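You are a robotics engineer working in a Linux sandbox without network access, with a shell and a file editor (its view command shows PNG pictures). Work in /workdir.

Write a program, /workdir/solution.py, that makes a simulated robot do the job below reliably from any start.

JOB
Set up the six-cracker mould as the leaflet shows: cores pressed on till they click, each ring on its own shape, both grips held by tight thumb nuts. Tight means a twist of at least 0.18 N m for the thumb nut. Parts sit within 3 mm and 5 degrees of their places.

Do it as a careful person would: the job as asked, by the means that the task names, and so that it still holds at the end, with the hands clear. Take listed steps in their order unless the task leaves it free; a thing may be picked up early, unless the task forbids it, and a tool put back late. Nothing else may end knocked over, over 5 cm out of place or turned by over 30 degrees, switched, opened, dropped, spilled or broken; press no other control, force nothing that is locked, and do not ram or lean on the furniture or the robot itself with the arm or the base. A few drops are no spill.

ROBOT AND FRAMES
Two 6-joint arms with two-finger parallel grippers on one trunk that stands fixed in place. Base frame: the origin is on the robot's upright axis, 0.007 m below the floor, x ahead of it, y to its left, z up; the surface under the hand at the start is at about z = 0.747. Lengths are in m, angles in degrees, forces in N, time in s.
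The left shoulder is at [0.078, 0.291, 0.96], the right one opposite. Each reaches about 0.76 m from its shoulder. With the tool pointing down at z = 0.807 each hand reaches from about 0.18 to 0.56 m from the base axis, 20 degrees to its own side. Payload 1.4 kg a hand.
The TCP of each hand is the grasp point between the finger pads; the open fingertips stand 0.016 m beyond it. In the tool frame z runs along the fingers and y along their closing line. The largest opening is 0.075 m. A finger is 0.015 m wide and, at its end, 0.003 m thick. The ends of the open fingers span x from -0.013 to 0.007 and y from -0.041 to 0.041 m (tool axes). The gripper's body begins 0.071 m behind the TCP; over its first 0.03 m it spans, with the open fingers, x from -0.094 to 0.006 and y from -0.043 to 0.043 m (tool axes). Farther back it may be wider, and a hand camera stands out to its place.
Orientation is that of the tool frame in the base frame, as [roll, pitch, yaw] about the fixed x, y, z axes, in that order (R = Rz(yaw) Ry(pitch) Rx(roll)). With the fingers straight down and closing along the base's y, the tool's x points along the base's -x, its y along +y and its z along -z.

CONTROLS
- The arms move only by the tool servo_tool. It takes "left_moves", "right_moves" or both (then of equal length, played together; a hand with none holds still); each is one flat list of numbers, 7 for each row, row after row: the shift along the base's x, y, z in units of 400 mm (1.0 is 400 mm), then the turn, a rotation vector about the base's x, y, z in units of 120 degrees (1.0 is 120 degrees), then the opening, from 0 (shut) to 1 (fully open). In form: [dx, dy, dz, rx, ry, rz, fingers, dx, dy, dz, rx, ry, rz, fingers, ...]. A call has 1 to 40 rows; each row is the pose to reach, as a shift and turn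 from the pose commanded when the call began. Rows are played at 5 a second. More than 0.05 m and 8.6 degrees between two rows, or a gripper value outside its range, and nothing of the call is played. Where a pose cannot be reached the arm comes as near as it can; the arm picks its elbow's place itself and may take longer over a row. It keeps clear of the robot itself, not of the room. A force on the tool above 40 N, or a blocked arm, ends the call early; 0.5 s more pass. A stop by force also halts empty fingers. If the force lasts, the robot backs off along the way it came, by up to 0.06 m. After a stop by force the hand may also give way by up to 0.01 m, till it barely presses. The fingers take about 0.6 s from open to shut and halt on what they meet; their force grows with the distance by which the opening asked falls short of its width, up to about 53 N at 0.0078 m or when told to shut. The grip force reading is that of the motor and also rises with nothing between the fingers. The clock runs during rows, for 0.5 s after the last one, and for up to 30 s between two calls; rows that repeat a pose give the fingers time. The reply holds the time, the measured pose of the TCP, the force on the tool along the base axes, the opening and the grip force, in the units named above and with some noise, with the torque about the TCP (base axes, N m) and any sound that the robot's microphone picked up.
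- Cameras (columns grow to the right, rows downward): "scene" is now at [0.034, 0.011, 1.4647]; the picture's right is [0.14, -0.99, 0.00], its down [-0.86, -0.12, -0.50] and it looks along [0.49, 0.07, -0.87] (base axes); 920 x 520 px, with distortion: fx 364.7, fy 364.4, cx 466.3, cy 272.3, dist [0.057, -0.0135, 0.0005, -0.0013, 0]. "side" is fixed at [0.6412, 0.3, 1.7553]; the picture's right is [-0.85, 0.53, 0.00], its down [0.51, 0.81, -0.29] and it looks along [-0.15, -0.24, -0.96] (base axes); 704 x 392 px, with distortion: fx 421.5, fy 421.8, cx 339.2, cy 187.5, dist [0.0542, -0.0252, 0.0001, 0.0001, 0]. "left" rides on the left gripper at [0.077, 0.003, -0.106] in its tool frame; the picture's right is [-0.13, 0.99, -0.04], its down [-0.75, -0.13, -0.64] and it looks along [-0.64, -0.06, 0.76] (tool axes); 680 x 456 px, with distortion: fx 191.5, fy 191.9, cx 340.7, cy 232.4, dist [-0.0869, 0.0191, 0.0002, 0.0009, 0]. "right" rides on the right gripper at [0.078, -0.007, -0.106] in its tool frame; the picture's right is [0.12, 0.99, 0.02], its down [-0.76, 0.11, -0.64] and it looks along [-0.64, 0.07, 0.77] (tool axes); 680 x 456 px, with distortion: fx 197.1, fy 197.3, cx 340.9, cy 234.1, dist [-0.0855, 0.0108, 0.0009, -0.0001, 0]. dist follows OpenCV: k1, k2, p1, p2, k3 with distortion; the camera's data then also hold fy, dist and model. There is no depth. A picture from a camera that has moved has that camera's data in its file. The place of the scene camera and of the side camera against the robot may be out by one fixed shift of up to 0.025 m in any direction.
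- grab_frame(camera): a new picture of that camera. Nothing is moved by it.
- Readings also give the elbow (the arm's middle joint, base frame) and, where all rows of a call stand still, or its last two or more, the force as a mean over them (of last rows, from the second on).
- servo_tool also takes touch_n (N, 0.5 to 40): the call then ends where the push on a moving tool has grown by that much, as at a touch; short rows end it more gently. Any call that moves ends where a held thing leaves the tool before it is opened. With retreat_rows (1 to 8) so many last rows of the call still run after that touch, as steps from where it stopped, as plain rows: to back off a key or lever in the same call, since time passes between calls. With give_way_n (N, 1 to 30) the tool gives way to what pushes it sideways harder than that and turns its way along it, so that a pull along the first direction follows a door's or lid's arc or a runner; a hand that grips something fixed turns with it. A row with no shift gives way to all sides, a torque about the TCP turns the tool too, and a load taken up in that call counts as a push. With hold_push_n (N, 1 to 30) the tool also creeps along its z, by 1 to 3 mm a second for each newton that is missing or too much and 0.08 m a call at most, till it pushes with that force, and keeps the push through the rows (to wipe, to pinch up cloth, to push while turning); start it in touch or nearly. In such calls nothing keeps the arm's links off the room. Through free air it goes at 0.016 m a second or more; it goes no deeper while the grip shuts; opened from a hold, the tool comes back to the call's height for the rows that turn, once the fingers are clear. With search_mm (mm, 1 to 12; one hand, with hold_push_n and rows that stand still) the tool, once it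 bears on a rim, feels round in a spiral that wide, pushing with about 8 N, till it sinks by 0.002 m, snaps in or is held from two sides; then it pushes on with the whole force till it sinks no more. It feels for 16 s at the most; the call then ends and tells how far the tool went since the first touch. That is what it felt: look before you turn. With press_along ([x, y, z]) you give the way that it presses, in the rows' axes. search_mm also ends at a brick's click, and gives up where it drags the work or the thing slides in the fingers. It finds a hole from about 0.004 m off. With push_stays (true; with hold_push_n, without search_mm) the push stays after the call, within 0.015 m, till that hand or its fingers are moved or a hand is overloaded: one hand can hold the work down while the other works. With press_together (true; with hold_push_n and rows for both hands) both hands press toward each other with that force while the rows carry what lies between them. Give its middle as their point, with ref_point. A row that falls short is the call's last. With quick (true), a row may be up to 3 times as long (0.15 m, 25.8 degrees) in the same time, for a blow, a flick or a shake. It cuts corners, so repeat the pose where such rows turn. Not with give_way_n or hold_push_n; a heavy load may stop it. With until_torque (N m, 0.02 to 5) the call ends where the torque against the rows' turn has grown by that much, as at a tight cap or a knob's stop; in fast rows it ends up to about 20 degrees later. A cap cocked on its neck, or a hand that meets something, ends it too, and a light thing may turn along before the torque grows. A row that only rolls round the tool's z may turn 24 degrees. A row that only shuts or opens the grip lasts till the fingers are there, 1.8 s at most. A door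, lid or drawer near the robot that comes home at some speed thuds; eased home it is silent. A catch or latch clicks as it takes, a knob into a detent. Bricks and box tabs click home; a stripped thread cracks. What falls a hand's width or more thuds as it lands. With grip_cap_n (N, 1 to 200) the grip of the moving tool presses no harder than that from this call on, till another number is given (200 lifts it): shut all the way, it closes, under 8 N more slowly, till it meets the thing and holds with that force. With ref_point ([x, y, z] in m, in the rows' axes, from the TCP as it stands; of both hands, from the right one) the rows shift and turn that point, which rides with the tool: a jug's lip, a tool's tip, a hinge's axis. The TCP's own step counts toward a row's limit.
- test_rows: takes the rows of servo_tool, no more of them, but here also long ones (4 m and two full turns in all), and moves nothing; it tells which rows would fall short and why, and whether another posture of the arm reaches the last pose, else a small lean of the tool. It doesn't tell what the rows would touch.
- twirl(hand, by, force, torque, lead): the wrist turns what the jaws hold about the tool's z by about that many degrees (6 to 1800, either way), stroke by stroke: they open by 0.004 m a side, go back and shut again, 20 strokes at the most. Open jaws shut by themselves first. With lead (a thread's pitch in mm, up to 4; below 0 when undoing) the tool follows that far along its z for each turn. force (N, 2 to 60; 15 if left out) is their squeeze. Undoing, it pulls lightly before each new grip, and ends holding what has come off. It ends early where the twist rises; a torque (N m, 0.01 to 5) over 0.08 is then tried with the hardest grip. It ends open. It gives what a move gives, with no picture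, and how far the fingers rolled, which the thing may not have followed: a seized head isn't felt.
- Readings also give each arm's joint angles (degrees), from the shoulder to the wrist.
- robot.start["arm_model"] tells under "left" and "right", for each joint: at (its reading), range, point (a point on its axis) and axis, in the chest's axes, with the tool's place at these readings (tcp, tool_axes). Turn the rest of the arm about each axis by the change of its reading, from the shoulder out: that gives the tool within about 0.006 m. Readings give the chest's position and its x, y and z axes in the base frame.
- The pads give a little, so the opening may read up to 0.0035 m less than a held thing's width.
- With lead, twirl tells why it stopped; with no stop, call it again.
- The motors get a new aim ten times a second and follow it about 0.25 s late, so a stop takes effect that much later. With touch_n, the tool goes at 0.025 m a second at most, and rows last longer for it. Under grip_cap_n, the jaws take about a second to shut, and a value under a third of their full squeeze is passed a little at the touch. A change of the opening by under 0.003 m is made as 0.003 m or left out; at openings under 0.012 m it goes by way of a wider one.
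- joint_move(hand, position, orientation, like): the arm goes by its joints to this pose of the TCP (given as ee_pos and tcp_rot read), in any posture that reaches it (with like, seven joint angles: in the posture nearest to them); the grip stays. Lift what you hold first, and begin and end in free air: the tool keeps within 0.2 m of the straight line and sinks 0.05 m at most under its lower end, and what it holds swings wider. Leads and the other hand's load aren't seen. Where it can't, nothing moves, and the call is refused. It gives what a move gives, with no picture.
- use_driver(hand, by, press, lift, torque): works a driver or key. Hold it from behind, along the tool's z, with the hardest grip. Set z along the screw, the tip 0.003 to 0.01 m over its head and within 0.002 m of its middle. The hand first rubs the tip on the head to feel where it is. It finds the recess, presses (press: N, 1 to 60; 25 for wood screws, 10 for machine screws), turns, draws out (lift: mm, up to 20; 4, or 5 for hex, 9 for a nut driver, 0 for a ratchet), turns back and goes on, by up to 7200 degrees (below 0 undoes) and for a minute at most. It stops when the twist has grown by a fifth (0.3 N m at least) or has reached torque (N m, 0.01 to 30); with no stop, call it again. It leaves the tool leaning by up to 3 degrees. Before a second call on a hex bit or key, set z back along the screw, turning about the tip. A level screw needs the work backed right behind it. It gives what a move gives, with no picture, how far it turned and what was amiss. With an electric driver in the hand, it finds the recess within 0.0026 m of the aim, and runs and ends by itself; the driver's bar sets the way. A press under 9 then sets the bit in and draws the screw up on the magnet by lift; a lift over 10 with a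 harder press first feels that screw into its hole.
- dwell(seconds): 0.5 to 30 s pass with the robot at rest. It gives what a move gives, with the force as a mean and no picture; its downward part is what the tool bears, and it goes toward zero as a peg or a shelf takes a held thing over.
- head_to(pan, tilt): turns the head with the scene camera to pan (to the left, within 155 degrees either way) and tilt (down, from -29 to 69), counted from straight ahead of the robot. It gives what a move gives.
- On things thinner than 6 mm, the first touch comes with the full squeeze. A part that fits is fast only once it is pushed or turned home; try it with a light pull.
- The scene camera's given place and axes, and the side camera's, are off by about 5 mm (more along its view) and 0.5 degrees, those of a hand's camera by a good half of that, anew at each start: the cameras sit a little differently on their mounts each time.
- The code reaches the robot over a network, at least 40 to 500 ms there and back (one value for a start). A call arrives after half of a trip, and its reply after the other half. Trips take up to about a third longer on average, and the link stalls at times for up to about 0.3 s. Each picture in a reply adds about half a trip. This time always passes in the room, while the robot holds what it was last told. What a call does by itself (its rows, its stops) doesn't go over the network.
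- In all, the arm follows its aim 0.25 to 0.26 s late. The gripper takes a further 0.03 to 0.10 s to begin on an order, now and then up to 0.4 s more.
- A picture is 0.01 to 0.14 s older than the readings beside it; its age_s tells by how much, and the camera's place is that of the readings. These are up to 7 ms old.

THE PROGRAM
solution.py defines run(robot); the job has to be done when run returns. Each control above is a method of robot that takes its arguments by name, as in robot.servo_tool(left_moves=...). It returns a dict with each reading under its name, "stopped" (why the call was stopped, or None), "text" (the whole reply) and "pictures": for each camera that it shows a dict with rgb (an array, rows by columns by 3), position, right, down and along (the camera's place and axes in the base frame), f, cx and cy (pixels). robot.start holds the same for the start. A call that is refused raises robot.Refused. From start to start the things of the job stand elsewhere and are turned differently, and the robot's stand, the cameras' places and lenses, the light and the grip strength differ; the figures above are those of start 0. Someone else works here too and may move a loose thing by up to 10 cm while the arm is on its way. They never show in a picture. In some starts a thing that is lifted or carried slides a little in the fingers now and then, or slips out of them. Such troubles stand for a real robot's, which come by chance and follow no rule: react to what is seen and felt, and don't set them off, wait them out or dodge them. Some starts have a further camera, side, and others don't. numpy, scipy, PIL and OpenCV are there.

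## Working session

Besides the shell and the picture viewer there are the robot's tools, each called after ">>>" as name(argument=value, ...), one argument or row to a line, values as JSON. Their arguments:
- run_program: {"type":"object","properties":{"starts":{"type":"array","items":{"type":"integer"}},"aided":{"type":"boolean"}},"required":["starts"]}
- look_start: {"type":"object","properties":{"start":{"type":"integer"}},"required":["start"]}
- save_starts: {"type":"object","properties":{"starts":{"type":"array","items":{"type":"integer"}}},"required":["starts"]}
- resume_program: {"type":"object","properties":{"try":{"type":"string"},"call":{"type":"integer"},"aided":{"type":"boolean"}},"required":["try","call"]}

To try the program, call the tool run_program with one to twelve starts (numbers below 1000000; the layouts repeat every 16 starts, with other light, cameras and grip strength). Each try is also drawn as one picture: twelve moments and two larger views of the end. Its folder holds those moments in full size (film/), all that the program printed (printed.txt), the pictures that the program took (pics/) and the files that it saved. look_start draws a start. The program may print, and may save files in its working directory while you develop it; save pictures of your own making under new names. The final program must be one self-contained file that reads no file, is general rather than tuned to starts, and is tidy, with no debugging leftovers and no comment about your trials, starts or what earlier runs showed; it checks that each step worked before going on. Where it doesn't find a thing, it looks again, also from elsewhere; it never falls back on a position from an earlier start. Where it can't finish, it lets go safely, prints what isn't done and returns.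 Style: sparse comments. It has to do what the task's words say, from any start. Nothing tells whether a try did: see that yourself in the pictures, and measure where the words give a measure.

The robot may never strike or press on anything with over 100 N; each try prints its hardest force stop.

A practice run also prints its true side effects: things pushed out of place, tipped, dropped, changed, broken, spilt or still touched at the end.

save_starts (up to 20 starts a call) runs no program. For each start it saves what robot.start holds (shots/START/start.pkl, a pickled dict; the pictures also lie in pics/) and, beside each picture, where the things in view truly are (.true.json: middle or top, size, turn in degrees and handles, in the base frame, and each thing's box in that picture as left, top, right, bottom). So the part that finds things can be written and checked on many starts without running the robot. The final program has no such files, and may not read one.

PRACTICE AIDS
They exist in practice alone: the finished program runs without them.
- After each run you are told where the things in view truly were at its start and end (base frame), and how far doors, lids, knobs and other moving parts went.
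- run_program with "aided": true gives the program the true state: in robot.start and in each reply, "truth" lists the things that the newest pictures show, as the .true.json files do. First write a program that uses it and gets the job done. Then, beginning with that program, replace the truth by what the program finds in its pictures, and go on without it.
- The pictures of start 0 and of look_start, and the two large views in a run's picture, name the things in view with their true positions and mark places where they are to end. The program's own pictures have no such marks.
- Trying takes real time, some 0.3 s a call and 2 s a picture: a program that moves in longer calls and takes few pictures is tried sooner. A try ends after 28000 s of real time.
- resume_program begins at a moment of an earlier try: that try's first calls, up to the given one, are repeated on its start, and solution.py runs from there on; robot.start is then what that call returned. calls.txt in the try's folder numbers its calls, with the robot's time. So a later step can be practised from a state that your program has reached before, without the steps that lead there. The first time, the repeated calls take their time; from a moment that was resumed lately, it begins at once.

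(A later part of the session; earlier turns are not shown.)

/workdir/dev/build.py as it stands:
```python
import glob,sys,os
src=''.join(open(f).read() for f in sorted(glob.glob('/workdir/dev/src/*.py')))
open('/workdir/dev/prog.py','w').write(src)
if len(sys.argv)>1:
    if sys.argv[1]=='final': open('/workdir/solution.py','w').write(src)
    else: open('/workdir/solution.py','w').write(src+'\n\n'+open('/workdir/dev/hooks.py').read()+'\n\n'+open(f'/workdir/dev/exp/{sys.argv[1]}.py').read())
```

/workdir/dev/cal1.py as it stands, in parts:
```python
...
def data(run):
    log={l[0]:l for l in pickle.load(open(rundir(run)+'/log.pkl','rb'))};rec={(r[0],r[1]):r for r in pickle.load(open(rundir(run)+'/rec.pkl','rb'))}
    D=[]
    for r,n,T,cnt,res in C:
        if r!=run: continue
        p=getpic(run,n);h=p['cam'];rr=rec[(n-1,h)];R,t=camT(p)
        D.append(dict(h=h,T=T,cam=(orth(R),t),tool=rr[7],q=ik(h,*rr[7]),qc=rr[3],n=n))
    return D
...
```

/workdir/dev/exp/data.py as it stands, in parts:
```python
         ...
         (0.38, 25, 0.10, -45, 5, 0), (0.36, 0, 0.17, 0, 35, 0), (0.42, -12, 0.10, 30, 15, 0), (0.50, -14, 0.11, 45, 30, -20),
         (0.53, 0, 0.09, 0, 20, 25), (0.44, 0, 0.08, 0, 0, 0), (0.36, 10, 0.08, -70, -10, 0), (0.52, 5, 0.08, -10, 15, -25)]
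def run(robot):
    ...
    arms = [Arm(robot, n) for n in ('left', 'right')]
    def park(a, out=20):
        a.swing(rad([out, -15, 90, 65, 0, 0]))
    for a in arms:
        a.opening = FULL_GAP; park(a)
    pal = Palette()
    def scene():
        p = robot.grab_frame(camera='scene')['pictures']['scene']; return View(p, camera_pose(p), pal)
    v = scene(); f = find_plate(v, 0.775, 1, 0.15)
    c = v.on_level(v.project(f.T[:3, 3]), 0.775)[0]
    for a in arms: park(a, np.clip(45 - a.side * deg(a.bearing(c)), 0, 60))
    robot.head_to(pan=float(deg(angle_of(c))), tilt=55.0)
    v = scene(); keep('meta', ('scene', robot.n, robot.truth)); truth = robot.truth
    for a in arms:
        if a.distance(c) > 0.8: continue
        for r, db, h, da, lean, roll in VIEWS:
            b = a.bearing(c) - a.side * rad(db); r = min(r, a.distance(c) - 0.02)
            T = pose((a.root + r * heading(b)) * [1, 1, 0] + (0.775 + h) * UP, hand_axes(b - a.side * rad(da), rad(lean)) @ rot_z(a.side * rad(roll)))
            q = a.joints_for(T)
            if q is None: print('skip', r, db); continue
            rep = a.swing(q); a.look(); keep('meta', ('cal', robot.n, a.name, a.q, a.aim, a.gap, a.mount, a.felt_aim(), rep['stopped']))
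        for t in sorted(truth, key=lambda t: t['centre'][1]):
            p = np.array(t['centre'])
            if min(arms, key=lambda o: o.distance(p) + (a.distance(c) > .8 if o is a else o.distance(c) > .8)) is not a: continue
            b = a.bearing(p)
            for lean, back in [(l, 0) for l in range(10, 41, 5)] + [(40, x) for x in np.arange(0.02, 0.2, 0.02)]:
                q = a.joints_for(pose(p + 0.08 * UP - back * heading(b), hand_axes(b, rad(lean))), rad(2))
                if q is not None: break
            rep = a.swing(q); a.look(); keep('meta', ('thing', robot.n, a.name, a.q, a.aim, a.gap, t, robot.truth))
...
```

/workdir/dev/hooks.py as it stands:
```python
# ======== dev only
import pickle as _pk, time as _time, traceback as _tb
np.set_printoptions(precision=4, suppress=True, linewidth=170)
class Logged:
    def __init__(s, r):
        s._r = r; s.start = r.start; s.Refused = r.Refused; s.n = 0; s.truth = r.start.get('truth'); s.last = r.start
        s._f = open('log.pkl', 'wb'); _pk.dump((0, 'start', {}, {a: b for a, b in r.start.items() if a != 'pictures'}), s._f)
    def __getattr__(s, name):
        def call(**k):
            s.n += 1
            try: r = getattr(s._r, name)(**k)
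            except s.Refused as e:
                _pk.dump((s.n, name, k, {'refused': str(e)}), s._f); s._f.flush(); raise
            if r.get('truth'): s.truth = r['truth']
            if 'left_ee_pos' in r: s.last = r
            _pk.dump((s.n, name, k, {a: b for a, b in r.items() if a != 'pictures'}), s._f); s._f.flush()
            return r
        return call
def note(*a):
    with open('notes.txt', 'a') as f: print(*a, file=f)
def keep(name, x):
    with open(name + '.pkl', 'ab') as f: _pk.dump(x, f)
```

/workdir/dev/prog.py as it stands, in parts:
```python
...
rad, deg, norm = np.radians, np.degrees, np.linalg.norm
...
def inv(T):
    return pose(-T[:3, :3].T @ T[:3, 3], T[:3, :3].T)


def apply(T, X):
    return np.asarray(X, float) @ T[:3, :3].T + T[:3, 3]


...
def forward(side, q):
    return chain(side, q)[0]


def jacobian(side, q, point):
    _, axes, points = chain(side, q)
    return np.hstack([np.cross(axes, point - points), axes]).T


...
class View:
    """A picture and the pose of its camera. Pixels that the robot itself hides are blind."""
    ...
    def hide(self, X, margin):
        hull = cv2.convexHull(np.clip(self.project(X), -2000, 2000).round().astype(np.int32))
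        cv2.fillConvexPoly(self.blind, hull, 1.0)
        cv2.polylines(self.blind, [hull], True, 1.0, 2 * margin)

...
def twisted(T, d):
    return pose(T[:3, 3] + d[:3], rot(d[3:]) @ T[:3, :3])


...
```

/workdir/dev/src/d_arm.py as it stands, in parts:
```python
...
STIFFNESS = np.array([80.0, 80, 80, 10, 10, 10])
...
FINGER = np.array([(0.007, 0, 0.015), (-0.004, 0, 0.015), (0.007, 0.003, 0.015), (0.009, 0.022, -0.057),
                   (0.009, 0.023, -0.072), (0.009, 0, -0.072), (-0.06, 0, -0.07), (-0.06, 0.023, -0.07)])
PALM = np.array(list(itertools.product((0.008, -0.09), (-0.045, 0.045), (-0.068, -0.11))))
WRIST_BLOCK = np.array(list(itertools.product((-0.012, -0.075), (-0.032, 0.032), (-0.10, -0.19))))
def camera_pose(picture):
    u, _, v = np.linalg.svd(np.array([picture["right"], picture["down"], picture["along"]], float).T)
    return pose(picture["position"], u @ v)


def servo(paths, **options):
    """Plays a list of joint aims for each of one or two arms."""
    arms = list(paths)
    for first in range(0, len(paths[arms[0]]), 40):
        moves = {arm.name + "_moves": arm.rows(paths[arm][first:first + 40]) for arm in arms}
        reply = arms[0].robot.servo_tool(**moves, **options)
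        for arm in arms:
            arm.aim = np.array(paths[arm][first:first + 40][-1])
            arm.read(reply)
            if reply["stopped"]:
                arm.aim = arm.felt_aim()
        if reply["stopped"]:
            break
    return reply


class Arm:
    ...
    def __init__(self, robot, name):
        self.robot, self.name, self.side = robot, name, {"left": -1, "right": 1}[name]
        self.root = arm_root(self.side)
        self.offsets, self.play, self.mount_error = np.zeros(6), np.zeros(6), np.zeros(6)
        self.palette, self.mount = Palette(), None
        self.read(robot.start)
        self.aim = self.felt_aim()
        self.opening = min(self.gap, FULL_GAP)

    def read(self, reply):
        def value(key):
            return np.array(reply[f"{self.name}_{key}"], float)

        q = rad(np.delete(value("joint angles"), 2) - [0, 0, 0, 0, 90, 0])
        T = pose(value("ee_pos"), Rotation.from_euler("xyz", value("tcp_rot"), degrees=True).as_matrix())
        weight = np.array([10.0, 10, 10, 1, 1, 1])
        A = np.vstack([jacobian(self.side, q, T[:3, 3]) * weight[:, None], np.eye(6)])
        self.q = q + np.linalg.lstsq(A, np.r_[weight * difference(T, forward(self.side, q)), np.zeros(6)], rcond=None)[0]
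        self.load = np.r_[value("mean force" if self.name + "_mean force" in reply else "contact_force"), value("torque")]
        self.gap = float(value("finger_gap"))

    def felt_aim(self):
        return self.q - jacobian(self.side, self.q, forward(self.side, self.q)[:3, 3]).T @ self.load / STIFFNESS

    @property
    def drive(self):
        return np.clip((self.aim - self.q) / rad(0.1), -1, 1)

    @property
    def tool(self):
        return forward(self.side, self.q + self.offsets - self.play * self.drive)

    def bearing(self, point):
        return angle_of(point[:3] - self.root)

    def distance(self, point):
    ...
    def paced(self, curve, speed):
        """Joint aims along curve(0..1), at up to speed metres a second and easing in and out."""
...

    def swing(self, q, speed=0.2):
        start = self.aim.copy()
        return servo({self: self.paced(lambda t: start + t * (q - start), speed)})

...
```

View /workdir/dev/t.png

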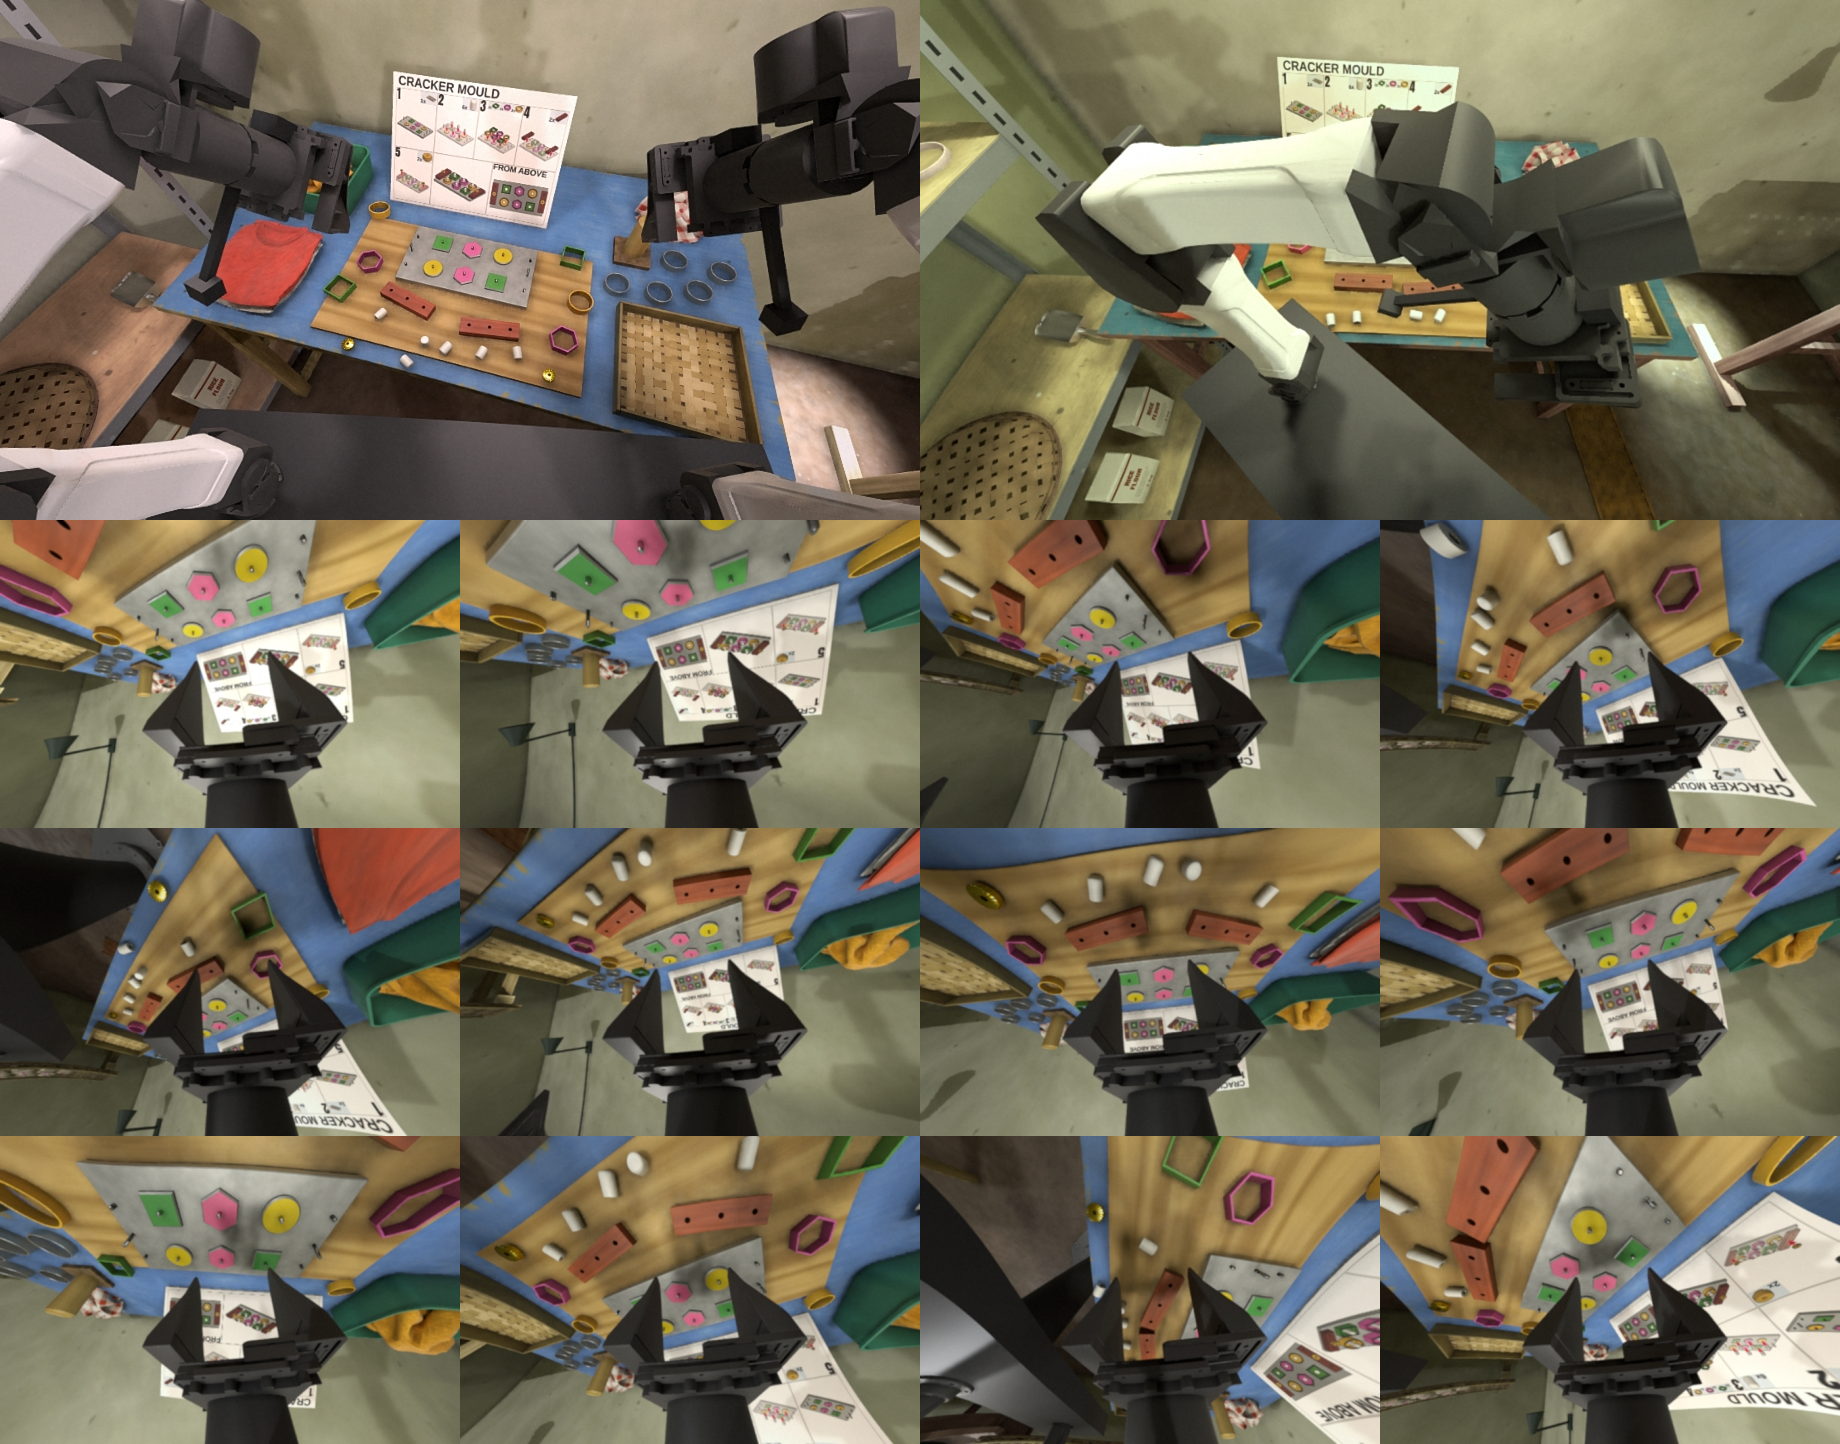

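```bash
cd /workdir; python3 - <<'E'
import re
s=open('dev/src/d_arm.py').read()
s=s.replace("""            if reply["stopped"]:
                arm.aim = arm.felt_aim()
""","""            if reply["stopped"]:
                arm.aim, arm.aim_known = arm.q.copy(), False
""")
s=s.replace("self.aim = self.felt_aim()\n","self.aim, self.aim_known = self.q.copy(), False\n")
s=s.replace("""    def felt_aim(self):
        return self.q - jacobian(self.side, self.q, forward(self.side, self.q)[:3, 3]).T @ self.load / STIFFNESS

""","")
s=s.replace("""        self.load = np.r_[value("mean force" if self.name + "_mean force" in reply else "contact_force"), value("torque")]
""","")
s=s.replace("""    @property
    def tool(self):
        return forward(self.side, self.q + self.offsets - self.play * self.drive)
""","""    def true_pose(self, q, drive):
        return forward(self.side, q + self.offsets - self.play * drive)

    @property
    def tool(self):
        return self.true_pose(self.q, self.drive)
""")
s=s[:s.index("    def swing(")]+'''    def reset_aim(self):
        """After a stop the aim is unknown; a joint move to where the arm stands sets it anew."""
        if self.aim_known:
            return
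        T = forward(self.side, self.q)
        try:
            reply = self.robot.joint_move(hand=self.name, position=T[:3, 3].tolist(),
                                          orientation=Rotation.from_matrix(T[:3, :3]).as_euler("xyz", degrees=True).tolist())
        except self.robot.Refused:
            return
        self.aim, self.aim_known = self.q.copy(), not reply["stopped"]
        self.read(reply)

    def swing(self, q, speed=0.2):
        self.reset_aim()
        start = self.aim.copy()
        return servo({self: self.paced(lambda t: start + t * (q - start), speed)})

    def shoot(self):
        picture = self.robot.grab_frame(camera=self.name)["pictures"][self.name]
        if self.mount is None:
            self.mount = inv(forward(self.side, self.q)) @ camera_pose(picture)
        return picture, self.q, self.drive, self.gap

    def view(self, picture, q, drive, gap):
        tool = self.true_pose(q, drive)
        view = View(picture, tool @ twisted(self.mount, self.mount_error), self.palette)
        view.tool = tool
        for side in (-1, 1):
            view.hide(apply(tool, (FINGER + [0, gap / 2, 0]) * [1, side, 1]), 2)
        for block in (PALM, WRIST_BLOCK):
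            view.hide(apply(tool, block), 4)
        return view

    def look(self):
        return self.view(*self.shoot())
'''
open('dev/src/d_arm.py','w').write(s)
s=open('dev/exp/data.py').read()
s=s.replace("rad([out,","rad([-out,").replace("a.felt_aim()","None").replace("def park(a, out=20)","def park(a, out=0)").replace("45 - a.side","30 - a.side").replace(", 0, 60))",", 0, 50))")
s=s.replace("(0.36, 10, 0.08, -70, -10, 0)","(0.38, -10, 0.08, 75, -5, 0)")
open('dev/exp/data.py','w').write(s)
E
python3 dev/build.py data
```

```text
(no output)
```

>>> run_program(
  starts=[2,3,4,5,8,9,11,12,13,14,17,31],
  aided=true,
)

```text
start 2: the program ran to its end; ended at 81 s after 66 calls; force stops 0; side effects: none; picture: runs/009_start2/film.png
truly, at the start (base frame, m): round ring middle [0.391, 0.653, 0.756], turned 146.0 degrees; six-sided ring middle [0.308, 0.602, 0.756], turned 85.0 degrees; square ring middle [0.206, 0.571, 0.756], turned 160.0 degrees; round ring middle [0.611, 0.198, 0.756], turned -159.0 degrees; six-sided ring middle [0.503, 0.168, 0.756], turned -169.0 degrees; square ring middle [0.69, 0.289, 0.756], turned -59.0 degrees; wooden grip middle [0.324, 0.396, 0.756], turned 127.0 degrees; wooden grip middle [0.412, 0.259, 0.756], turned 133.0 degrees; mould core middle [0.204, 0.385, 0.755], turned -61.0 degrees; mould core middle [0.247, 0.347, 0.755], turned 6.0 degrees; mould core middle [0.306, 0.316, 0.755], turned 67.0 degrees; mould core middle [0.312, 0.291, 0.759], turned -175.0 degrees; mould core middle [0.338, 0.25, 0.755], turned 17.0 degrees; mould core middle [0.369, 0.208, 0.755], turned 121.0 degrees; thumb nut middle [0.167, 0.471, 0.753], turned 28.0 degrees; thumb nut middle [0.463, 0.092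, 0.753], turned -82.0 degrees
truly, at the end (base frame, m): round ring middle [0.391, 0.653, 0.756], turned 146.0 degrees; six-sided ring middle [0.308, 0.602, 0.756], turned 85.0 degrees; square ring middle [0.206, 0.571, 0.756], turned 160.0 degrees; round ring middle [0.611, 0.198, 0.756], turned -159.0 degrees; six-sided ring middle [0.503, 0.168, 0.756], turned -169.0 degrees; square ring middle [0.69, 0.289, 0.756], turned -59.0 degrees; wooden grip middle [0.324, 0.396, 0.756], turned 127.0 degrees; wooden grip middle [0.412, 0.259, 0.756], turned 133.0 degrees; mould core middle [0.204, 0.385, 0.755], turned -61.0 degrees; mould core middle [0.247, 0.347, 0.755], turned 6.0 degrees; mould core middle [0.306, 0.316, 0.755], turned 67.0 degrees; mould core middle [0.312, 0.291, 0.759], turned -175.0 degrees; mould core middle [0.338, 0.25, 0.755], turned 17.0 degrees; mould core middle [0.369, 0.208, 0.755], turned 121.0 degrees; thumb nut middle [0.167, 0.471, 0.753], turned 28.0 degrees; thumb nut middle [0.463, 0.092, 0.753], turned -82.0 degrees

start 3: the program ran to its end; ended at 105 s after 91 calls; force stops 0; side effects: none; picture: runs/009_start3/film.png
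truly, at the start (base frame, m): round ring middle [0.686, -0.18, 0.761], turned -130.0 degrees; six-sided ring middle [0.602, 0.283, 0.761], turned -54.0 degrees; square ring middle [0.511, 0.299, 0.761], turned 112.0 degrees; round ring middle [0.451, 0.261, 0.761], turned 2.0 degrees; six-sided ring middle [0.504, -0.207, 0.761], turned 128.0 degrees; square ring middle [0.574, -0.175, 0.761], turned -71.0 degrees; wooden grip middle [0.434, 0.117, 0.761], turned 76.0 degrees; wooden grip middle [0.469, -0.027, 0.761], turned 94.0 degrees; mould core middle [0.367, 0.211, 0.76], turned -32.0 degrees; mould core middle [0.318, 0.152, 0.751], turned 113.0 degrees; mould core middle [0.365, 0.048, 0.764], turned -99.0 degrees; mould core middle [0.378, 0.014, 0.764], turned -105.0 degrees; mould core middle [0.383, -0.1, 0.76], turned -16.0 degrees; mould core middle [0.407, -0.144, 0.76], turned 12.0 degrees; thumb nut middle [0.389, 0.255, 0.759], turned 93.0 degrees; thumb nut middle [0.43, -0.159, 0.759], turned -57.0 degrees
truly, at the end (base frame, m): round ring middle [0.686, -0.18, 0.761], turned -130.0 degrees; six-sided ring middle [0.602, 0.283, 0.761], turned -54.0 degrees; square ring middle [0.511, 0.299, 0.761], turned 112.0 degrees; round ring middle [0.451, 0.261, 0.761], turned 2.0 degrees; six-sided ring middle [0.504, -0.207, 0.761], turned 128.0 degrees; square ring middle [0.574, -0.175, 0.761], turned -71.0 degrees; wooden grip middle [0.434, 0.117, 0.761], turned 76.0 degrees; wooden grip middle [0.469, -0.027, 0.761], turned 94.0 degrees; mould core middle [0.367, 0.211, 0.76], turned -32.0 degrees; mould core middle [0.318, 0.152, 0.751], turned 113.0 degrees; mould core middle [0.365, 0.048, 0.764], turned -99.0 degrees; mould core middle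 [0.378, 0.014, 0.764], turned -105.0 degrees; mould core middle [0.383, -0.1, 0.76], turned -16.0 degrees; mould core middle [0.407, -0.144, 0.76], turned 12.0 degrees; thumb nut middle [0.389, 0.255, 0.759], turned 93.0 degrees; thumb nut middle [0.43, -0.159, 0.759], turned -57.0 degrees

start 4: the program ran to its end; ended at 102 s after 91 calls; force stops 0; side effects: none; picture: runs/009_start4/film.png
truly, at the start (base frame, m): round ring middle [0.467, 0.299, 0.767], turned -84.0 degrees; six-sided ring middle [0.548, 0.28, 0.767], turned -96.0 degrees; square ring middle [0.615, 0.246, 0.767], turned 77.0 degrees; round ring middle [0.439, -0.221, 0.764], turned -111.0 degrees; six-sided ring middle [0.381, -0.139, 0.767], turned -138.0 degrees; square ring middle [0.589, -0.201, 0.765], turned -151.0 degrees; wooden grip middle [0.405, 0.166, 0.767], turned 43.0 degrees; wooden grip middle [0.387, -0.026, 0.767], turned -105.0 degrees; mould core middle [0.347, 0.277, 0.765], turned -12.0 degrees; mould core middle [0.291, 0.192, 0.756], turned 122.0 degrees; mould core middle [0.347, 0.109, 0.765], turned 48.0 degrees; mould core middle [0.341, 0.06, 0.765], turned 150.0 degrees; mould core middle [0.331, 0.036, 0.77], turned -178.0 degrees; mould core middle [0.323, -0.055, 0.765], turned 61.0 degrees; thumb nut middle [0.39, 0.327, 0.764], turned -62.0 degrees; thumb nut middle [0.283, -0.089, 0.764], turned -142.0 degrees
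truly, at the end (base frame, m): round ring middle [0.467, 0.299, 0.767], turned -84.0 degrees; six-sided ring middle [0.548, 0.28, 0.767], turned -96.0 degrees; square ring middle [0.615, 0.246, 0.767], turned 77.0 degrees; round ring middle [0.439, -0.221, 0.764], turned -111.0 degrees; six-sided ring middle [0.381, -0.139, 0.767], turned -138.0 degrees; square ring middle [0.589, -0.201, 0.765], turned -151.0 degrees; wooden grip middle [0.405, 0.166, 0.767], turned 43.0 degrees; wooden grip middle [0.387, -0.026, 0.767], turned -105.0 degrees; mould core middle [0.347, 0.277, 0.765], turned -12.0 degrees; mould core middle [0.291, 0.192, 0.756], turned 122.0 degrees; mould core middle [0.347, 0.109, 0.765], turned 48.0 degrees; mould core middle [0.341, 0.06, 0.765], turned 150.0 degrees; mould core middle [0.331, 0.036, 0.77], turned -178.0 degrees; mould core middle [0.323, -0.055, 0.765], turned 61.0 degrees; thumb nut middle [0.39, 0.327, 0.764], turned -62.0 degrees; thumb nut middle [0.283, -0.089, 0.764], turned -142.0 degrees

start 5: the program ran to its end; ended at 135 s after 91 calls; force stops 0; side effects: none; picture: runs/009_start5/film.png
truly, at the start (base frame, m): round ring middle [0.749, 0.284, 0.761], turned 88.0 degrees; six-sided ring middle [0.627, 0.28, 0.761], turned 144.0 degrees; square ring middle [0.534, 0.273, 0.761], turned 117.0 degrees; round ring middle [0.654, -0.209, 0.761], turned 178.0 degrees; six-sided ring middle [0.559, -0.214, 0.761], turned 175.0 degrees; square ring middle [0.758, -0.208, 0.761], turned 137.0 degrees; wooden grip middle [0.537, 0.156, 0.761], turned -121.0 degrees; wooden grip middle [0.537, -0.034, 0.761], turned 89.0 degrees; mould core middle [0.461, 0.25, 0.76], turned 13.0 degrees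; mould core middle [0.447, 0.185, 0.76], turned -25.0 degrees; mould core middle [0.452, 0.1, 0.764], turned 116.0 degrees; mould core middle [0.447, 0.033, 0.764], turned -163.0 degrees; mould core middle [0.458, -0.01, 0.76], turned -20.0 degrees; mould core middle [0.478, -0.064, 0.76], turned -78.0 degrees; thumb nut middle [0.435, 0.29, 0.759], turned 170.0 degrees; thumb nut middle [0.493, -0.108, 0.759], turned -33.0 degrees
truly, at the end (base frame, m): round ring middle [0.749, 0.284, 0.761], turned 88.0 degrees; six-sided ring middle [0.627, 0.28, 0.761], turned 144.0 degrees; square ring middle [0.534, 0.273, 0.761], turned 117.0 degrees; round ring middle [0.654, -0.209, 0.761], turned 178.0 degrees; six-sided ring middle [0.559, -0.214, 0.761], turned 175.0 degrees; square ring middle [0.758, -0.208, 0.761], turned 137.0 degrees; wooden grip middle [0.537, 0.156, 0.761], turned -121.0 degrees; wooden grip middle [0.537, -0.034, 0.761], turned 89.0 degrees; mould core middle [0.461, 0.25, 0.76], turned 13.0 degrees; mould core middle [0.447, 0.185, 0.76], turned -25.0 degrees; mould core middle [0.452, 0.1, 0.764], turned 116.0 degrees; mould core middle [0.447, 0.033, 0.764], turned -163.0 degrees; mould core middle [0.458, -0.01, 0.76], turned -20.0 degrees; mould core middle [0.478, -0.064, 0.76], turned -78.0 degrees; thumb nut middle [0.435, 0.29, 0.759], turned 170.0 degrees; thumb nut middle [0.493, -0.108, 0.759], turned -33.0 degrees

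start 8: the program ran to its end; ended at 109 s after 91 calls; force stops 0; side effects: none; picture: runs/009_start8/film.png
truly, at the start (base frame, m): round ring middle [0.728, 0.065, 0.763], turned -46.0 degrees; six-sided ring middle [0.63, -0.36, 0.763], turned -85.0 degrees; square ring middle [0.581, 0.121, 0.763], turned 152.0 degrees; round ring middle [0.508, -0.363, 0.763], turned 65.0 degrees; six-sided ring middle [0.653, 0.072, 0.763], turned 95.0 degrees; square ring middle [0.694, -0.394, 0.763], turned 58.0 degrees; wooden grip middle [0.515, -0.062, 0.763], turned 98.0 degrees; wooden grip middle [0.514, -0.244, 0.763], turned 91.0 degrees; mould core middle [0.421, -0.003, 0.753], turned -99.0 degrees; mould core middle [0.405, -0.082, 0.753], turned 113.0 degrees; mould core middle [0.435, -0.131, 0.762], turned 28.0 degrees; mould core middle [0.478, -0.139, 0.766], turned 131.0 degrees; mould core middle [0.481, -0.26, 0.762], turned 22.0 degrees; mould core middle [0.45, -0.307, 0.762], turned 28.0 degrees; thumb nut middle [0.427, 0.056, 0.754], turned -147.0 degrees; thumb nut middle [0.44, -0.378, 0.761], turned -8.0 degrees
truly, at the end (base frame, m): round ring middle [0.728, 0.065, 0.763], turned -46.0 degrees; six-sided ring middle [0.63, -0.36, 0.763], turned -85.0 degrees; square ring middle [0.581, 0.121, 0.763], turned 152.0 degrees; round ring middle [0.508, -0.363, 0.763], turned 65.0 degrees; six-sided ring middle [0.653, 0.072, 0.763], turned 95.0 degrees; square ring middle [0.694, -0.394, 0.763], turned 58.0 degrees; wooden grip middle [0.515, -0.062, 0.763], turned 98.0 degrees; wooden grip middle [0.514, -0.244, 0.763], turned 91.0 degrees; mould core middle [0.421, -0.003, 0.753], turned -99.0 degrees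; mould core middle [0.405, -0.082, 0.753], turned 113.0 degrees; mould core middle [0.435, -0.131, 0.762], turned 28.0 degrees; mould core middle [0.478, -0.139, 0.766], turned 131.0 degrees; mould core middle [0.481, -0.26, 0.762], turned 22.0 degrees; mould core middle [0.45, -0.307, 0.762], turned 28.0 degrees; thumb nut middle [0.427, 0.056, 0.754], turned -147.0 degrees; thumb nut middle [0.44, -0.378, 0.761], turned -8.0 degrees

start 9: the program ran to its end; ended at 142 s after 91 calls; force stops 0; side effects: none; picture: runs/009_start9/film.png
truly, at the start (base frame, m): round ring middle [0.679, 0.222, 0.752], turned -143.0 degrees; six-sided ring middle [0.606, 0.209, 0.752], turned -127.0 degrees; square ring middle [0.487, 0.237, 0.752], turned 57.0 degrees; round ring middle [0.557, -0.271, 0.752], turned 48.0 degrees; six-sided ring middle [0.483, -0.234, 0.752], turned -98.0 degrees; square ring middle [0.677, -0.283, 0.752], turned 77.0 degrees; wooden grip middle [0.466, 0.083, 0.752], turned 97.0 degrees; wooden grip middle [0.465, -0.09, 0.752], turned 72.0 degrees; mould core middle [0.416, 0.155, 0.751], turned -12.0 degrees; mould core middle [0.369, 0.125, 0.751], turned 96.0 degrees; mould core middle [0.387, 0.025, 0.751], turned -17.0 degrees; mould core middle [0.389, -0.017, 0.755], turned 151.0 degrees; mould core middle [0.385, -0.093, 0.755], turned 63.0 degrees; mould core middle [0.391, -0.135, 0.751], turned -53.0 degrees; thumb nut middle [0.432, 0.254, 0.749], turned -15.0 degrees; thumb nut middle [0.397, -0.178, 0.749], turned -105.0 degrees
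truly, at the end (base frame, m): round ring middle [0.679, 0.222, 0.752], turned -143.0 degrees; six-sided ring middle [0.606, 0.209, 0.752], turned -127.0 degrees; square ring middle [0.487, 0.237, 0.752], turned 57.0 degrees; round ring middle [0.557, -0.271, 0.752], turned 48.0 degrees; six-sided ring middle [0.483, -0.234, 0.752], turned -98.0 degrees; square ring middle [0.677, -0.283, 0.752], turned 77.0 degrees; wooden grip middle [0.466, 0.083, 0.752], turned 97.0 degrees; wooden grip middle [0.465, -0.09, 0.752], turned 72.0 degrees; mould core middle [0.416, 0.155, 0.751], turned -12.0 degrees; mould core middle [0.369, 0.125, 0.751], turned 96.0 degrees; mould core middle [0.387, 0.025, 0.751], turned -17.0 degrees; mould core middle [0.389, -0.017, 0.755], turned 151.0 degrees; mould core middle [0.385, -0.093, 0.755], turned 63.0 degrees; mould core middle [0.391, -0.135, 0.751], turned -53.0 degrees; thumb nut middle [0.432, 0.254, 0.749], turned -15.0 degrees; thumb nut middle [0.397, -0.178, 0.749], turned -105.0 degrees

start 11: the program ran to its end; ended at 130 s after 91 calls; force stops 0; side effects: none; picture: runs/009_start11/film.png
truly, at the start (base frame, m): round ring middle [0.67, 0.436, 0.758], turned 39.0 degrees; six-sided ring middle [0.553, 0.4, 0.761], turned 18.0 degrees; square ring middle [0.56, -0.07, 0.761], turned -64.0 degrees; round ring middle [0.462, 0.37, 0.761], turned 54.0 degrees; six-sided ring middle [0.656, -0.127, 0.761], turned 76.0 degrees; square ring middle [0.713, -0.043, 0.761], turned -109.0 degrees; wooden grip middle [0.485, 0.209, 0.761], turned 114.0 degrees; wooden grip middle [0.501, 0.045, 0.761], turned 107.0 degrees; mould core middle [0.412, 0.297, 0.76], turned -37.0 degrees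; mould core middle [0.401, 0.176, 0.764], turned 92.0 degrees; mould core middle [0.42, 0.139, 0.764], turned -136.0 degrees; mould core middle [0.44, 0.082, 0.764], turned -105.0 degrees; mould core middle [0.459, 0.043, 0.76], turned -57.0 degrees; mould core middle [0.447, -0.014, 0.764], turned 179.0 degrees; thumb nut middle [0.375, 0.332, 0.759], turned 171.0 degrees; thumb nut middle [0.476, -0.131, 0.759], turned -161.0 degrees
truly, at the end (base frame, m): round ring middle [0.67, 0.436, 0.758], turned 39.0 degrees; six-sided ring middle [0.553, 0.4, 0.761], turned 18.0 degrees; square ring middle [0.56, -0.07, 0.761], turned -64.0 degrees; round ring middle [0.462, 0.37, 0.761], turned 54.0 degrees; six-sided ring middle [0.656, -0.127, 0.761], turned 76.0 degrees; square ring middle [0.713, -0.043, 0.761], turned -109.0 degrees; wooden grip middle [0.485, 0.209, 0.761], turned 114.0 degrees; wooden grip middle [0.501, 0.045, 0.761], turned 107.0 degrees; mould core middle [0.412, 0.297, 0.76], turned -37.0 degrees; mould core middle [0.401, 0.176, 0.764], turned 92.0 degrees; mould core middle [0.42, 0.139, 0.764], turned -136.0 degrees; mould core middle [0.44, 0.082, 0.764], turned -105.0 degrees; mould core middle [0.459, 0.043, 0.76], turned -57.0 degrees; mould core middle [0.447, -0.014, 0.764], turned 179.0 degrees; thumb nut middle [0.375, 0.332, 0.759], turned 171.0 degrees; thumb nut middle [0.476, -0.131, 0.759], turned -161.0 degrees

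start 12: the program ran to its end; ended at 101 s after 91 calls; force stops 0; side effects: none; picture: runs/009_start12/film.png
truly, at the start (base frame, m): round ring middle [0.708, 0.083, 0.756], turned -98.0 degrees; six-sided ring middle [0.572, -0.369, 0.756], turned -144.0 degrees; square ring middle [0.569, 0.152, 0.756], turned 148.0 degrees; round ring middle [0.675, -0.392, 0.756], turned 128.0 degrees; six-sided ring middle [0.43, -0.356, 0.756], turned 10.0 degrees; square ring middle [0.614, 0.12, 0.756], turned -31.0 degrees; wooden grip middle [0.519, -0.021, 0.756], turned -83.0 degrees; wooden grip middle [0.469, -0.183, 0.756], turned 67.0 degrees; mould core middle [0.377, 0.045, 0.746], turned 152.0 degrees; mould core middle [0.379, -0.014, 0.746], turned 3.0 degrees; mould core middle [0.424, -0.066, 0.759], turned -28.0 degrees; mould core middle [0.417, -0.138, 0.759], turned -104.0 degrees; mould core middle [0.402, -0.166, 0.759], turned -141.0 degrees; mould core middle [0.396, -0.221, 0.755], turned 52.0 degrees; thumb nut middle [0.431, 0.139, 0.753], turned -105.0 degrees; thumb nut middle [0.39, -0.321, 0.753], turned 75.0 degrees
truly, at the end (base frame, m): round ring middle [0.708, 0.083, 0.756], turned -98.0 degrees; six-sided ring middle [0.572, -0.369, 0.756], turned -144.0 degrees; square ring middle [0.569, 0.152, 0.756], turned 148.0 degrees; round ring middle [0.675, -0.392, 0.756], turned 128.0 degrees; six-sided ring middle [0.43, -0.356, 0.756], turned 10.0 degrees; square ring middle [0.614, 0.12, 0.756], turned -31.0 degrees; wooden grip middle [0.519, -0.021, 0.756], turned -83.0 degrees; wooden grip middle [0.469, -0.183, 0.756], turned 67.0 degrees; mould core middle [0.377, 0.045, 0.746], turned 152.0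 degrees; mould core middle [0.379, -0.014, 0.746], turned 3.0 degrees; mould core middle [0.424, -0.066, 0.759], turned -28.0 degrees; mould core middle [0.417, -0.138, 0.759], turned -104.0 degrees; mould core middle [0.402, -0.166, 0.759], turned -141.0 degrees; mould core middle [0.396, -0.221, 0.755], turned 52.0 degrees; thumb nut middle [0.431, 0.139, 0.753], turned -105.0 degrees; thumb nut middle [0.39, -0.321, 0.753], turned 75.0 degrees

start 13: the program ran to its end; ended at 144 s after 91 calls; force stops 0; side effects: none; picture: runs/009_start13/film.png
truly, at the start (base frame, m): round ring middle [0.697, -0.03, 0.762], turned -116.0 degrees; six-sided ring middle [0.565, -0.003, 0.765], turned -139.0 degrees; square ring middle [0.509, -0.493, 0.765], turned 164.0 degrees; round ring middle [0.45, -0.021, 0.765], turned 164.0 degrees; six-sided ring middle [0.407, -0.451, 0.765], turned 161.0 degrees; square ring middle [0.613, -0.535, 0.765], turned -32.0 degrees; wooden grip middle [0.438, -0.173, 0.765], turned -88.0 degrees; wooden grip middle [0.415, -0.333, 0.765], turned 86.0 degrees; mould core middle [0.372, -0.127, 0.764], turned -30.0 degrees; mould core middle [0.3, -0.17, 0.755], turned 177.0 degrees; mould core middle [0.352, -0.249, 0.769], turned -17.0 degrees; mould core middle [0.36, -0.292, 0.764], turned -12.0 degrees; mould core middle [0.328, -0.315, 0.769], turned -10.0 degrees; mould core middle [0.325, -0.427, 0.764], turned -46.0 degrees; thumb nut middle [0.374, -0.044, 0.763], turned 67.0 degrees; thumb nut middle [0.34, -0.454, 0.763], turned -7.0 degrees
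truly, at the end (base frame, m): round ring middle [0.697, -0.03, 0.762], turned -116.0 degrees; six-sided ring middle [0.565, -0.003, 0.765], turned -139.0 degrees; square ring middle [0.509, -0.493, 0.765], turned 164.0 degrees; round ring middle [0.45, -0.021, 0.765], turned 164.0 degrees; six-sided ring middle [0.407, -0.451, 0.765], turned 161.0 degrees; square ring middle [0.613, -0.535, 0.765], turned -32.0 degrees; wooden grip middle [0.438, -0.173, 0.765], turned -88.0 degrees; wooden grip middle [0.415, -0.333, 0.765], turned 86.0 degrees; mould core middle [0.372, -0.127, 0.764], turned -30.0 degrees; mould core middle [0.3, -0.17, 0.755], turned 177.0 degrees; mould core middle [0.352, -0.249, 0.769], turned -17.0 degrees; mould core middle [0.36, -0.292, 0.764], turned -12.0 degrees; mould core middle [0.328, -0.315, 0.769], turned -10.0 degrees; mould core middle [0.325, -0.427, 0.764], turned -46.0 degrees; thumb nut middle [0.374, -0.044, 0.763], turned 67.0 degrees; thumb nut middle [0.34, -0.454, 0.763], turned -7.0 degrees

start 14: the program ran to its end; ended at 143 s after 91 calls; force stops 0; side effects: none; picture: runs/009_start14/film.png
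truly, at the start (base frame, m): round ring middle [0.748, 0.341, 0.747], turned 97.0 degrees; six-sided ring middle [0.592, 0.312, 0.75], turned 22.0 degrees; square ring middle [0.506, 0.322, 0.75], turned 57.0 degrees; round ring middle [0.692, -0.183, 0.75], turned -96.0 degrees; six-sided ring middle [0.577, -0.132, 0.75], turned 57.0 degrees; square ring middle [0.789, -0.125, 0.75], turned -34.0 degrees; wooden grip middle [0.506, 0.184, 0.75], turned -86.0 degrees; wooden grip middle [0.539, -0.024, 0.75], turned 89.0 degrees; mould core middle [0.438, 0.188, 0.749], turned 38.0 degrees; mould core middle [0.382, 0.163, 0.741], turned -117.0 degrees; mould core middle [0.429, 0.096, 0.753], turned 24.0 degrees; mould core middle [0.437, 0.026, 0.753], turned 149.0 degrees; mould core middle [0.472, -0.031, 0.749], turned -18.0 degrees; mould core middle [0.468, -0.087, 0.753], turned 35.0 degrees; thumb nut middle [0.419, 0.363, 0.748], turned 128.0 degrees; thumb nut middle [0.497, -0.162, 0.748], turned -35.0 degrees
truly, at the end (base frame, m): round ring middle [0.748, 0.341, 0.747], turned 97.0 degrees; six-sided ring middle [0.592, 0.312, 0.75], turned 22.0 degrees; square ring middle [0.506, 0.322, 0.75], turned 57.0 degrees; round ring middle [0.692, -0.183, 0.75], turned -96.0 degrees; six-sided ring middle [0.577, -0.132, 0.75], turned 57.0 degrees; square ring middle [0.789, -0.125, 0.75], turned -34.0 degrees; wooden grip middle [0.506, 0.184, 0.75], turned -86.0 degrees; wooden grip middle [0.539, -0.024, 0.75], turned 89.0 degrees; mould core middle [0.438, 0.188, 0.749], turned 38.0 degrees; mould core middle [0.382, 0.163, 0.741], turned -117.0 degrees; mould core middle [0.429, 0.096, 0.753], turned 24.0 degrees; mould core middle [0.437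, 0.026, 0.753], turned 149.0 degrees; mould core middle [0.472, -0.031, 0.749], turned -18.0 degrees; mould core middle [0.468, -0.087, 0.753], turned 35.0 degrees; thumb nut middle [0.419, 0.363, 0.748], turned 128.0 degrees; thumb nut middle [0.497, -0.162, 0.748], turned -35.0 degrees

start 17: the program ran to its end; ended at 116 s after 91 calls; force stops 0; side effects: none; picture: runs/009_start17/film.png
truly, at the start (base frame, m): round ring middle [0.526, 0.242, 0.753], turned 144.0 degrees; six-sided ring middle [0.602, 0.247, 0.753], turned 103.0 degrees; square ring middle [0.754, -0.163, 0.753], turned -113.0 degrees; round ring middle [0.638, -0.179, 0.753], turned 85.0 degrees; six-sided ring middle [0.547, -0.166, 0.753], turned 167.0 degrees; square ring middle [0.727, 0.33, 0.753], turned -179.0 degrees; wooden grip middle [0.519, 0.129, 0.753], turned 96.0 degrees; wooden grip middle [0.513, -0.037, 0.753], turned -83.0 degrees; mould core middle [0.395, 0.223, 0.752], turned 2.0 degrees; mould core middle [0.412, 0.114, 0.752], turned -27.0 degrees; mould core middle [0.433, 0.028, 0.756], turned -123.0 degrees; mould core middle [0.436, -0.013, 0.752], turned 5.0 degrees; mould core middle [0.45, -0.063, 0.752], turned 12.0 degrees; mould core middle [0.479, -0.143, 0.752], turned -82.0 degrees; thumb nut middle [0.427, 0.263, 0.75], turned -147.0 degrees; thumb nut middle [0.519, -0.226, 0.75], turned -138.0 degrees
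truly, at the end (base frame, m): round ring middle [0.526, 0.242, 0.753], turned 144.0 degrees; six-sided ring middle [0.602, 0.247, 0.753], turned 103.0 degrees; square ring middle [0.754, -0.163, 0.753], turned -113.0 degrees; round ring middle [0.638, -0.179, 0.753], turned 85.0 degrees; six-sided ring middle [0.547, -0.166, 0.753], turned 167.0 degrees; square ring middle [0.727, 0.33, 0.753], turned -179.0 degrees; wooden grip middle [0.519, 0.129, 0.753], turned 96.0 degrees; wooden grip middle [0.513, -0.037, 0.753], turned -83.0 degrees; mould core middle [0.395, 0.223, 0.752], turned 2.0 degrees; mould core middle [0.412, 0.114, 0.752], turned -27.0 degrees; mould core middle [0.433, 0.028, 0.756], turned -123.0 degrees; mould core middle [0.436, -0.013, 0.752], turned 5.0 degrees; mould core middle [0.45, -0.063, 0.752], turned 12.0 degrees; mould core middle [0.479, -0.143, 0.752], turned -82.0 degrees; thumb nut middle [0.427, 0.263, 0.75], turned -147.0 degrees; thumb nut middle [0.519, -0.226, 0.75], turned -138.0 degrees

start 31: the program ran to its end; ended at 153 s after 91 calls; force stops 0; side effects: none; picture: runs/009_start31/film.png
truly, at the start (base frame, m): round ring middle [0.635, 0.226, 0.767], turned -86.0 degrees; six-sided ring middle [0.768, 0.289, 0.767], turned 142.0 degrees; square ring middle [0.522, 0.235, 0.767], turned 96.0 degrees; round ring middle [0.664, -0.234, 0.767], turned 177.0 degrees; six-sided ring middle [0.562, -0.26, 0.767], turned 77.0 degrees; square ring middle [0.762, -0.219, 0.767], turned -95.0 degrees; wooden grip middle [0.55, 0.08, 0.767], turned -71.0 degrees; wooden grip middle [0.534, -0.113, 0.767], turned 129.0 degrees; mould core middle [0.425, 0.169, 0.766], turned -15.0 degrees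; mould core middle [0.431, 0.122, 0.766], turned -177.0 degrees; mould core middle [0.461, 0.061, 0.766], turned 12.0 degrees; mould core middle [0.467, -0.023, 0.766], turned 52.0 degrees; mould core middle [0.455, -0.076, 0.766], turned -162.0 degrees; mould core middle [0.47, -0.115, 0.766], turned -97.0 degrees; thumb nut middle [0.442, 0.251, 0.764], turned 112.0 degrees; thumb nut middle [0.451, -0.251, 0.764], turned -161.0 degrees
truly, at the end (base frame, m): round ring middle [0.635, 0.226, 0.767], turned -86.0 degrees; six-sided ring middle [0.768, 0.289, 0.767], turned 142.0 degrees; square ring middle [0.522, 0.235, 0.767], turned 96.0 degrees; round ring middle [0.664, -0.234, 0.767], turned 177.0 degrees; six-sided ring middle [0.562, -0.26, 0.767], turned 77.0 degrees; square ring middle [0.762, -0.219, 0.767], turned -95.0 degrees; wooden grip middle [0.55, 0.08, 0.767], turned -71.0 degrees; wooden grip middle [0.534, -0.113, 0.767], turned 129.0 degrees; mould core middle [0.425, 0.169, 0.766], turned -15.0 degrees; mould core middle [0.431, 0.122, 0.766], turned -177.0 degrees; mould core middle [0.461, 0.061, 0.766], turned 12.0 degrees; mould core middle [0.467, -0.023, 0.766], turned 52.0 degrees; mould core middle [0.455, -0.076, 0.766], turned -162.0 degrees; mould core middle [0.47, -0.115, 0.766], turned -97.0 degrees; thumb nut middle [0.442, 0.251, 0.764], turned 112.0 degrees; thumb nut middle [0.451, -0.251, 0.764], turned -161.0 degrees
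```

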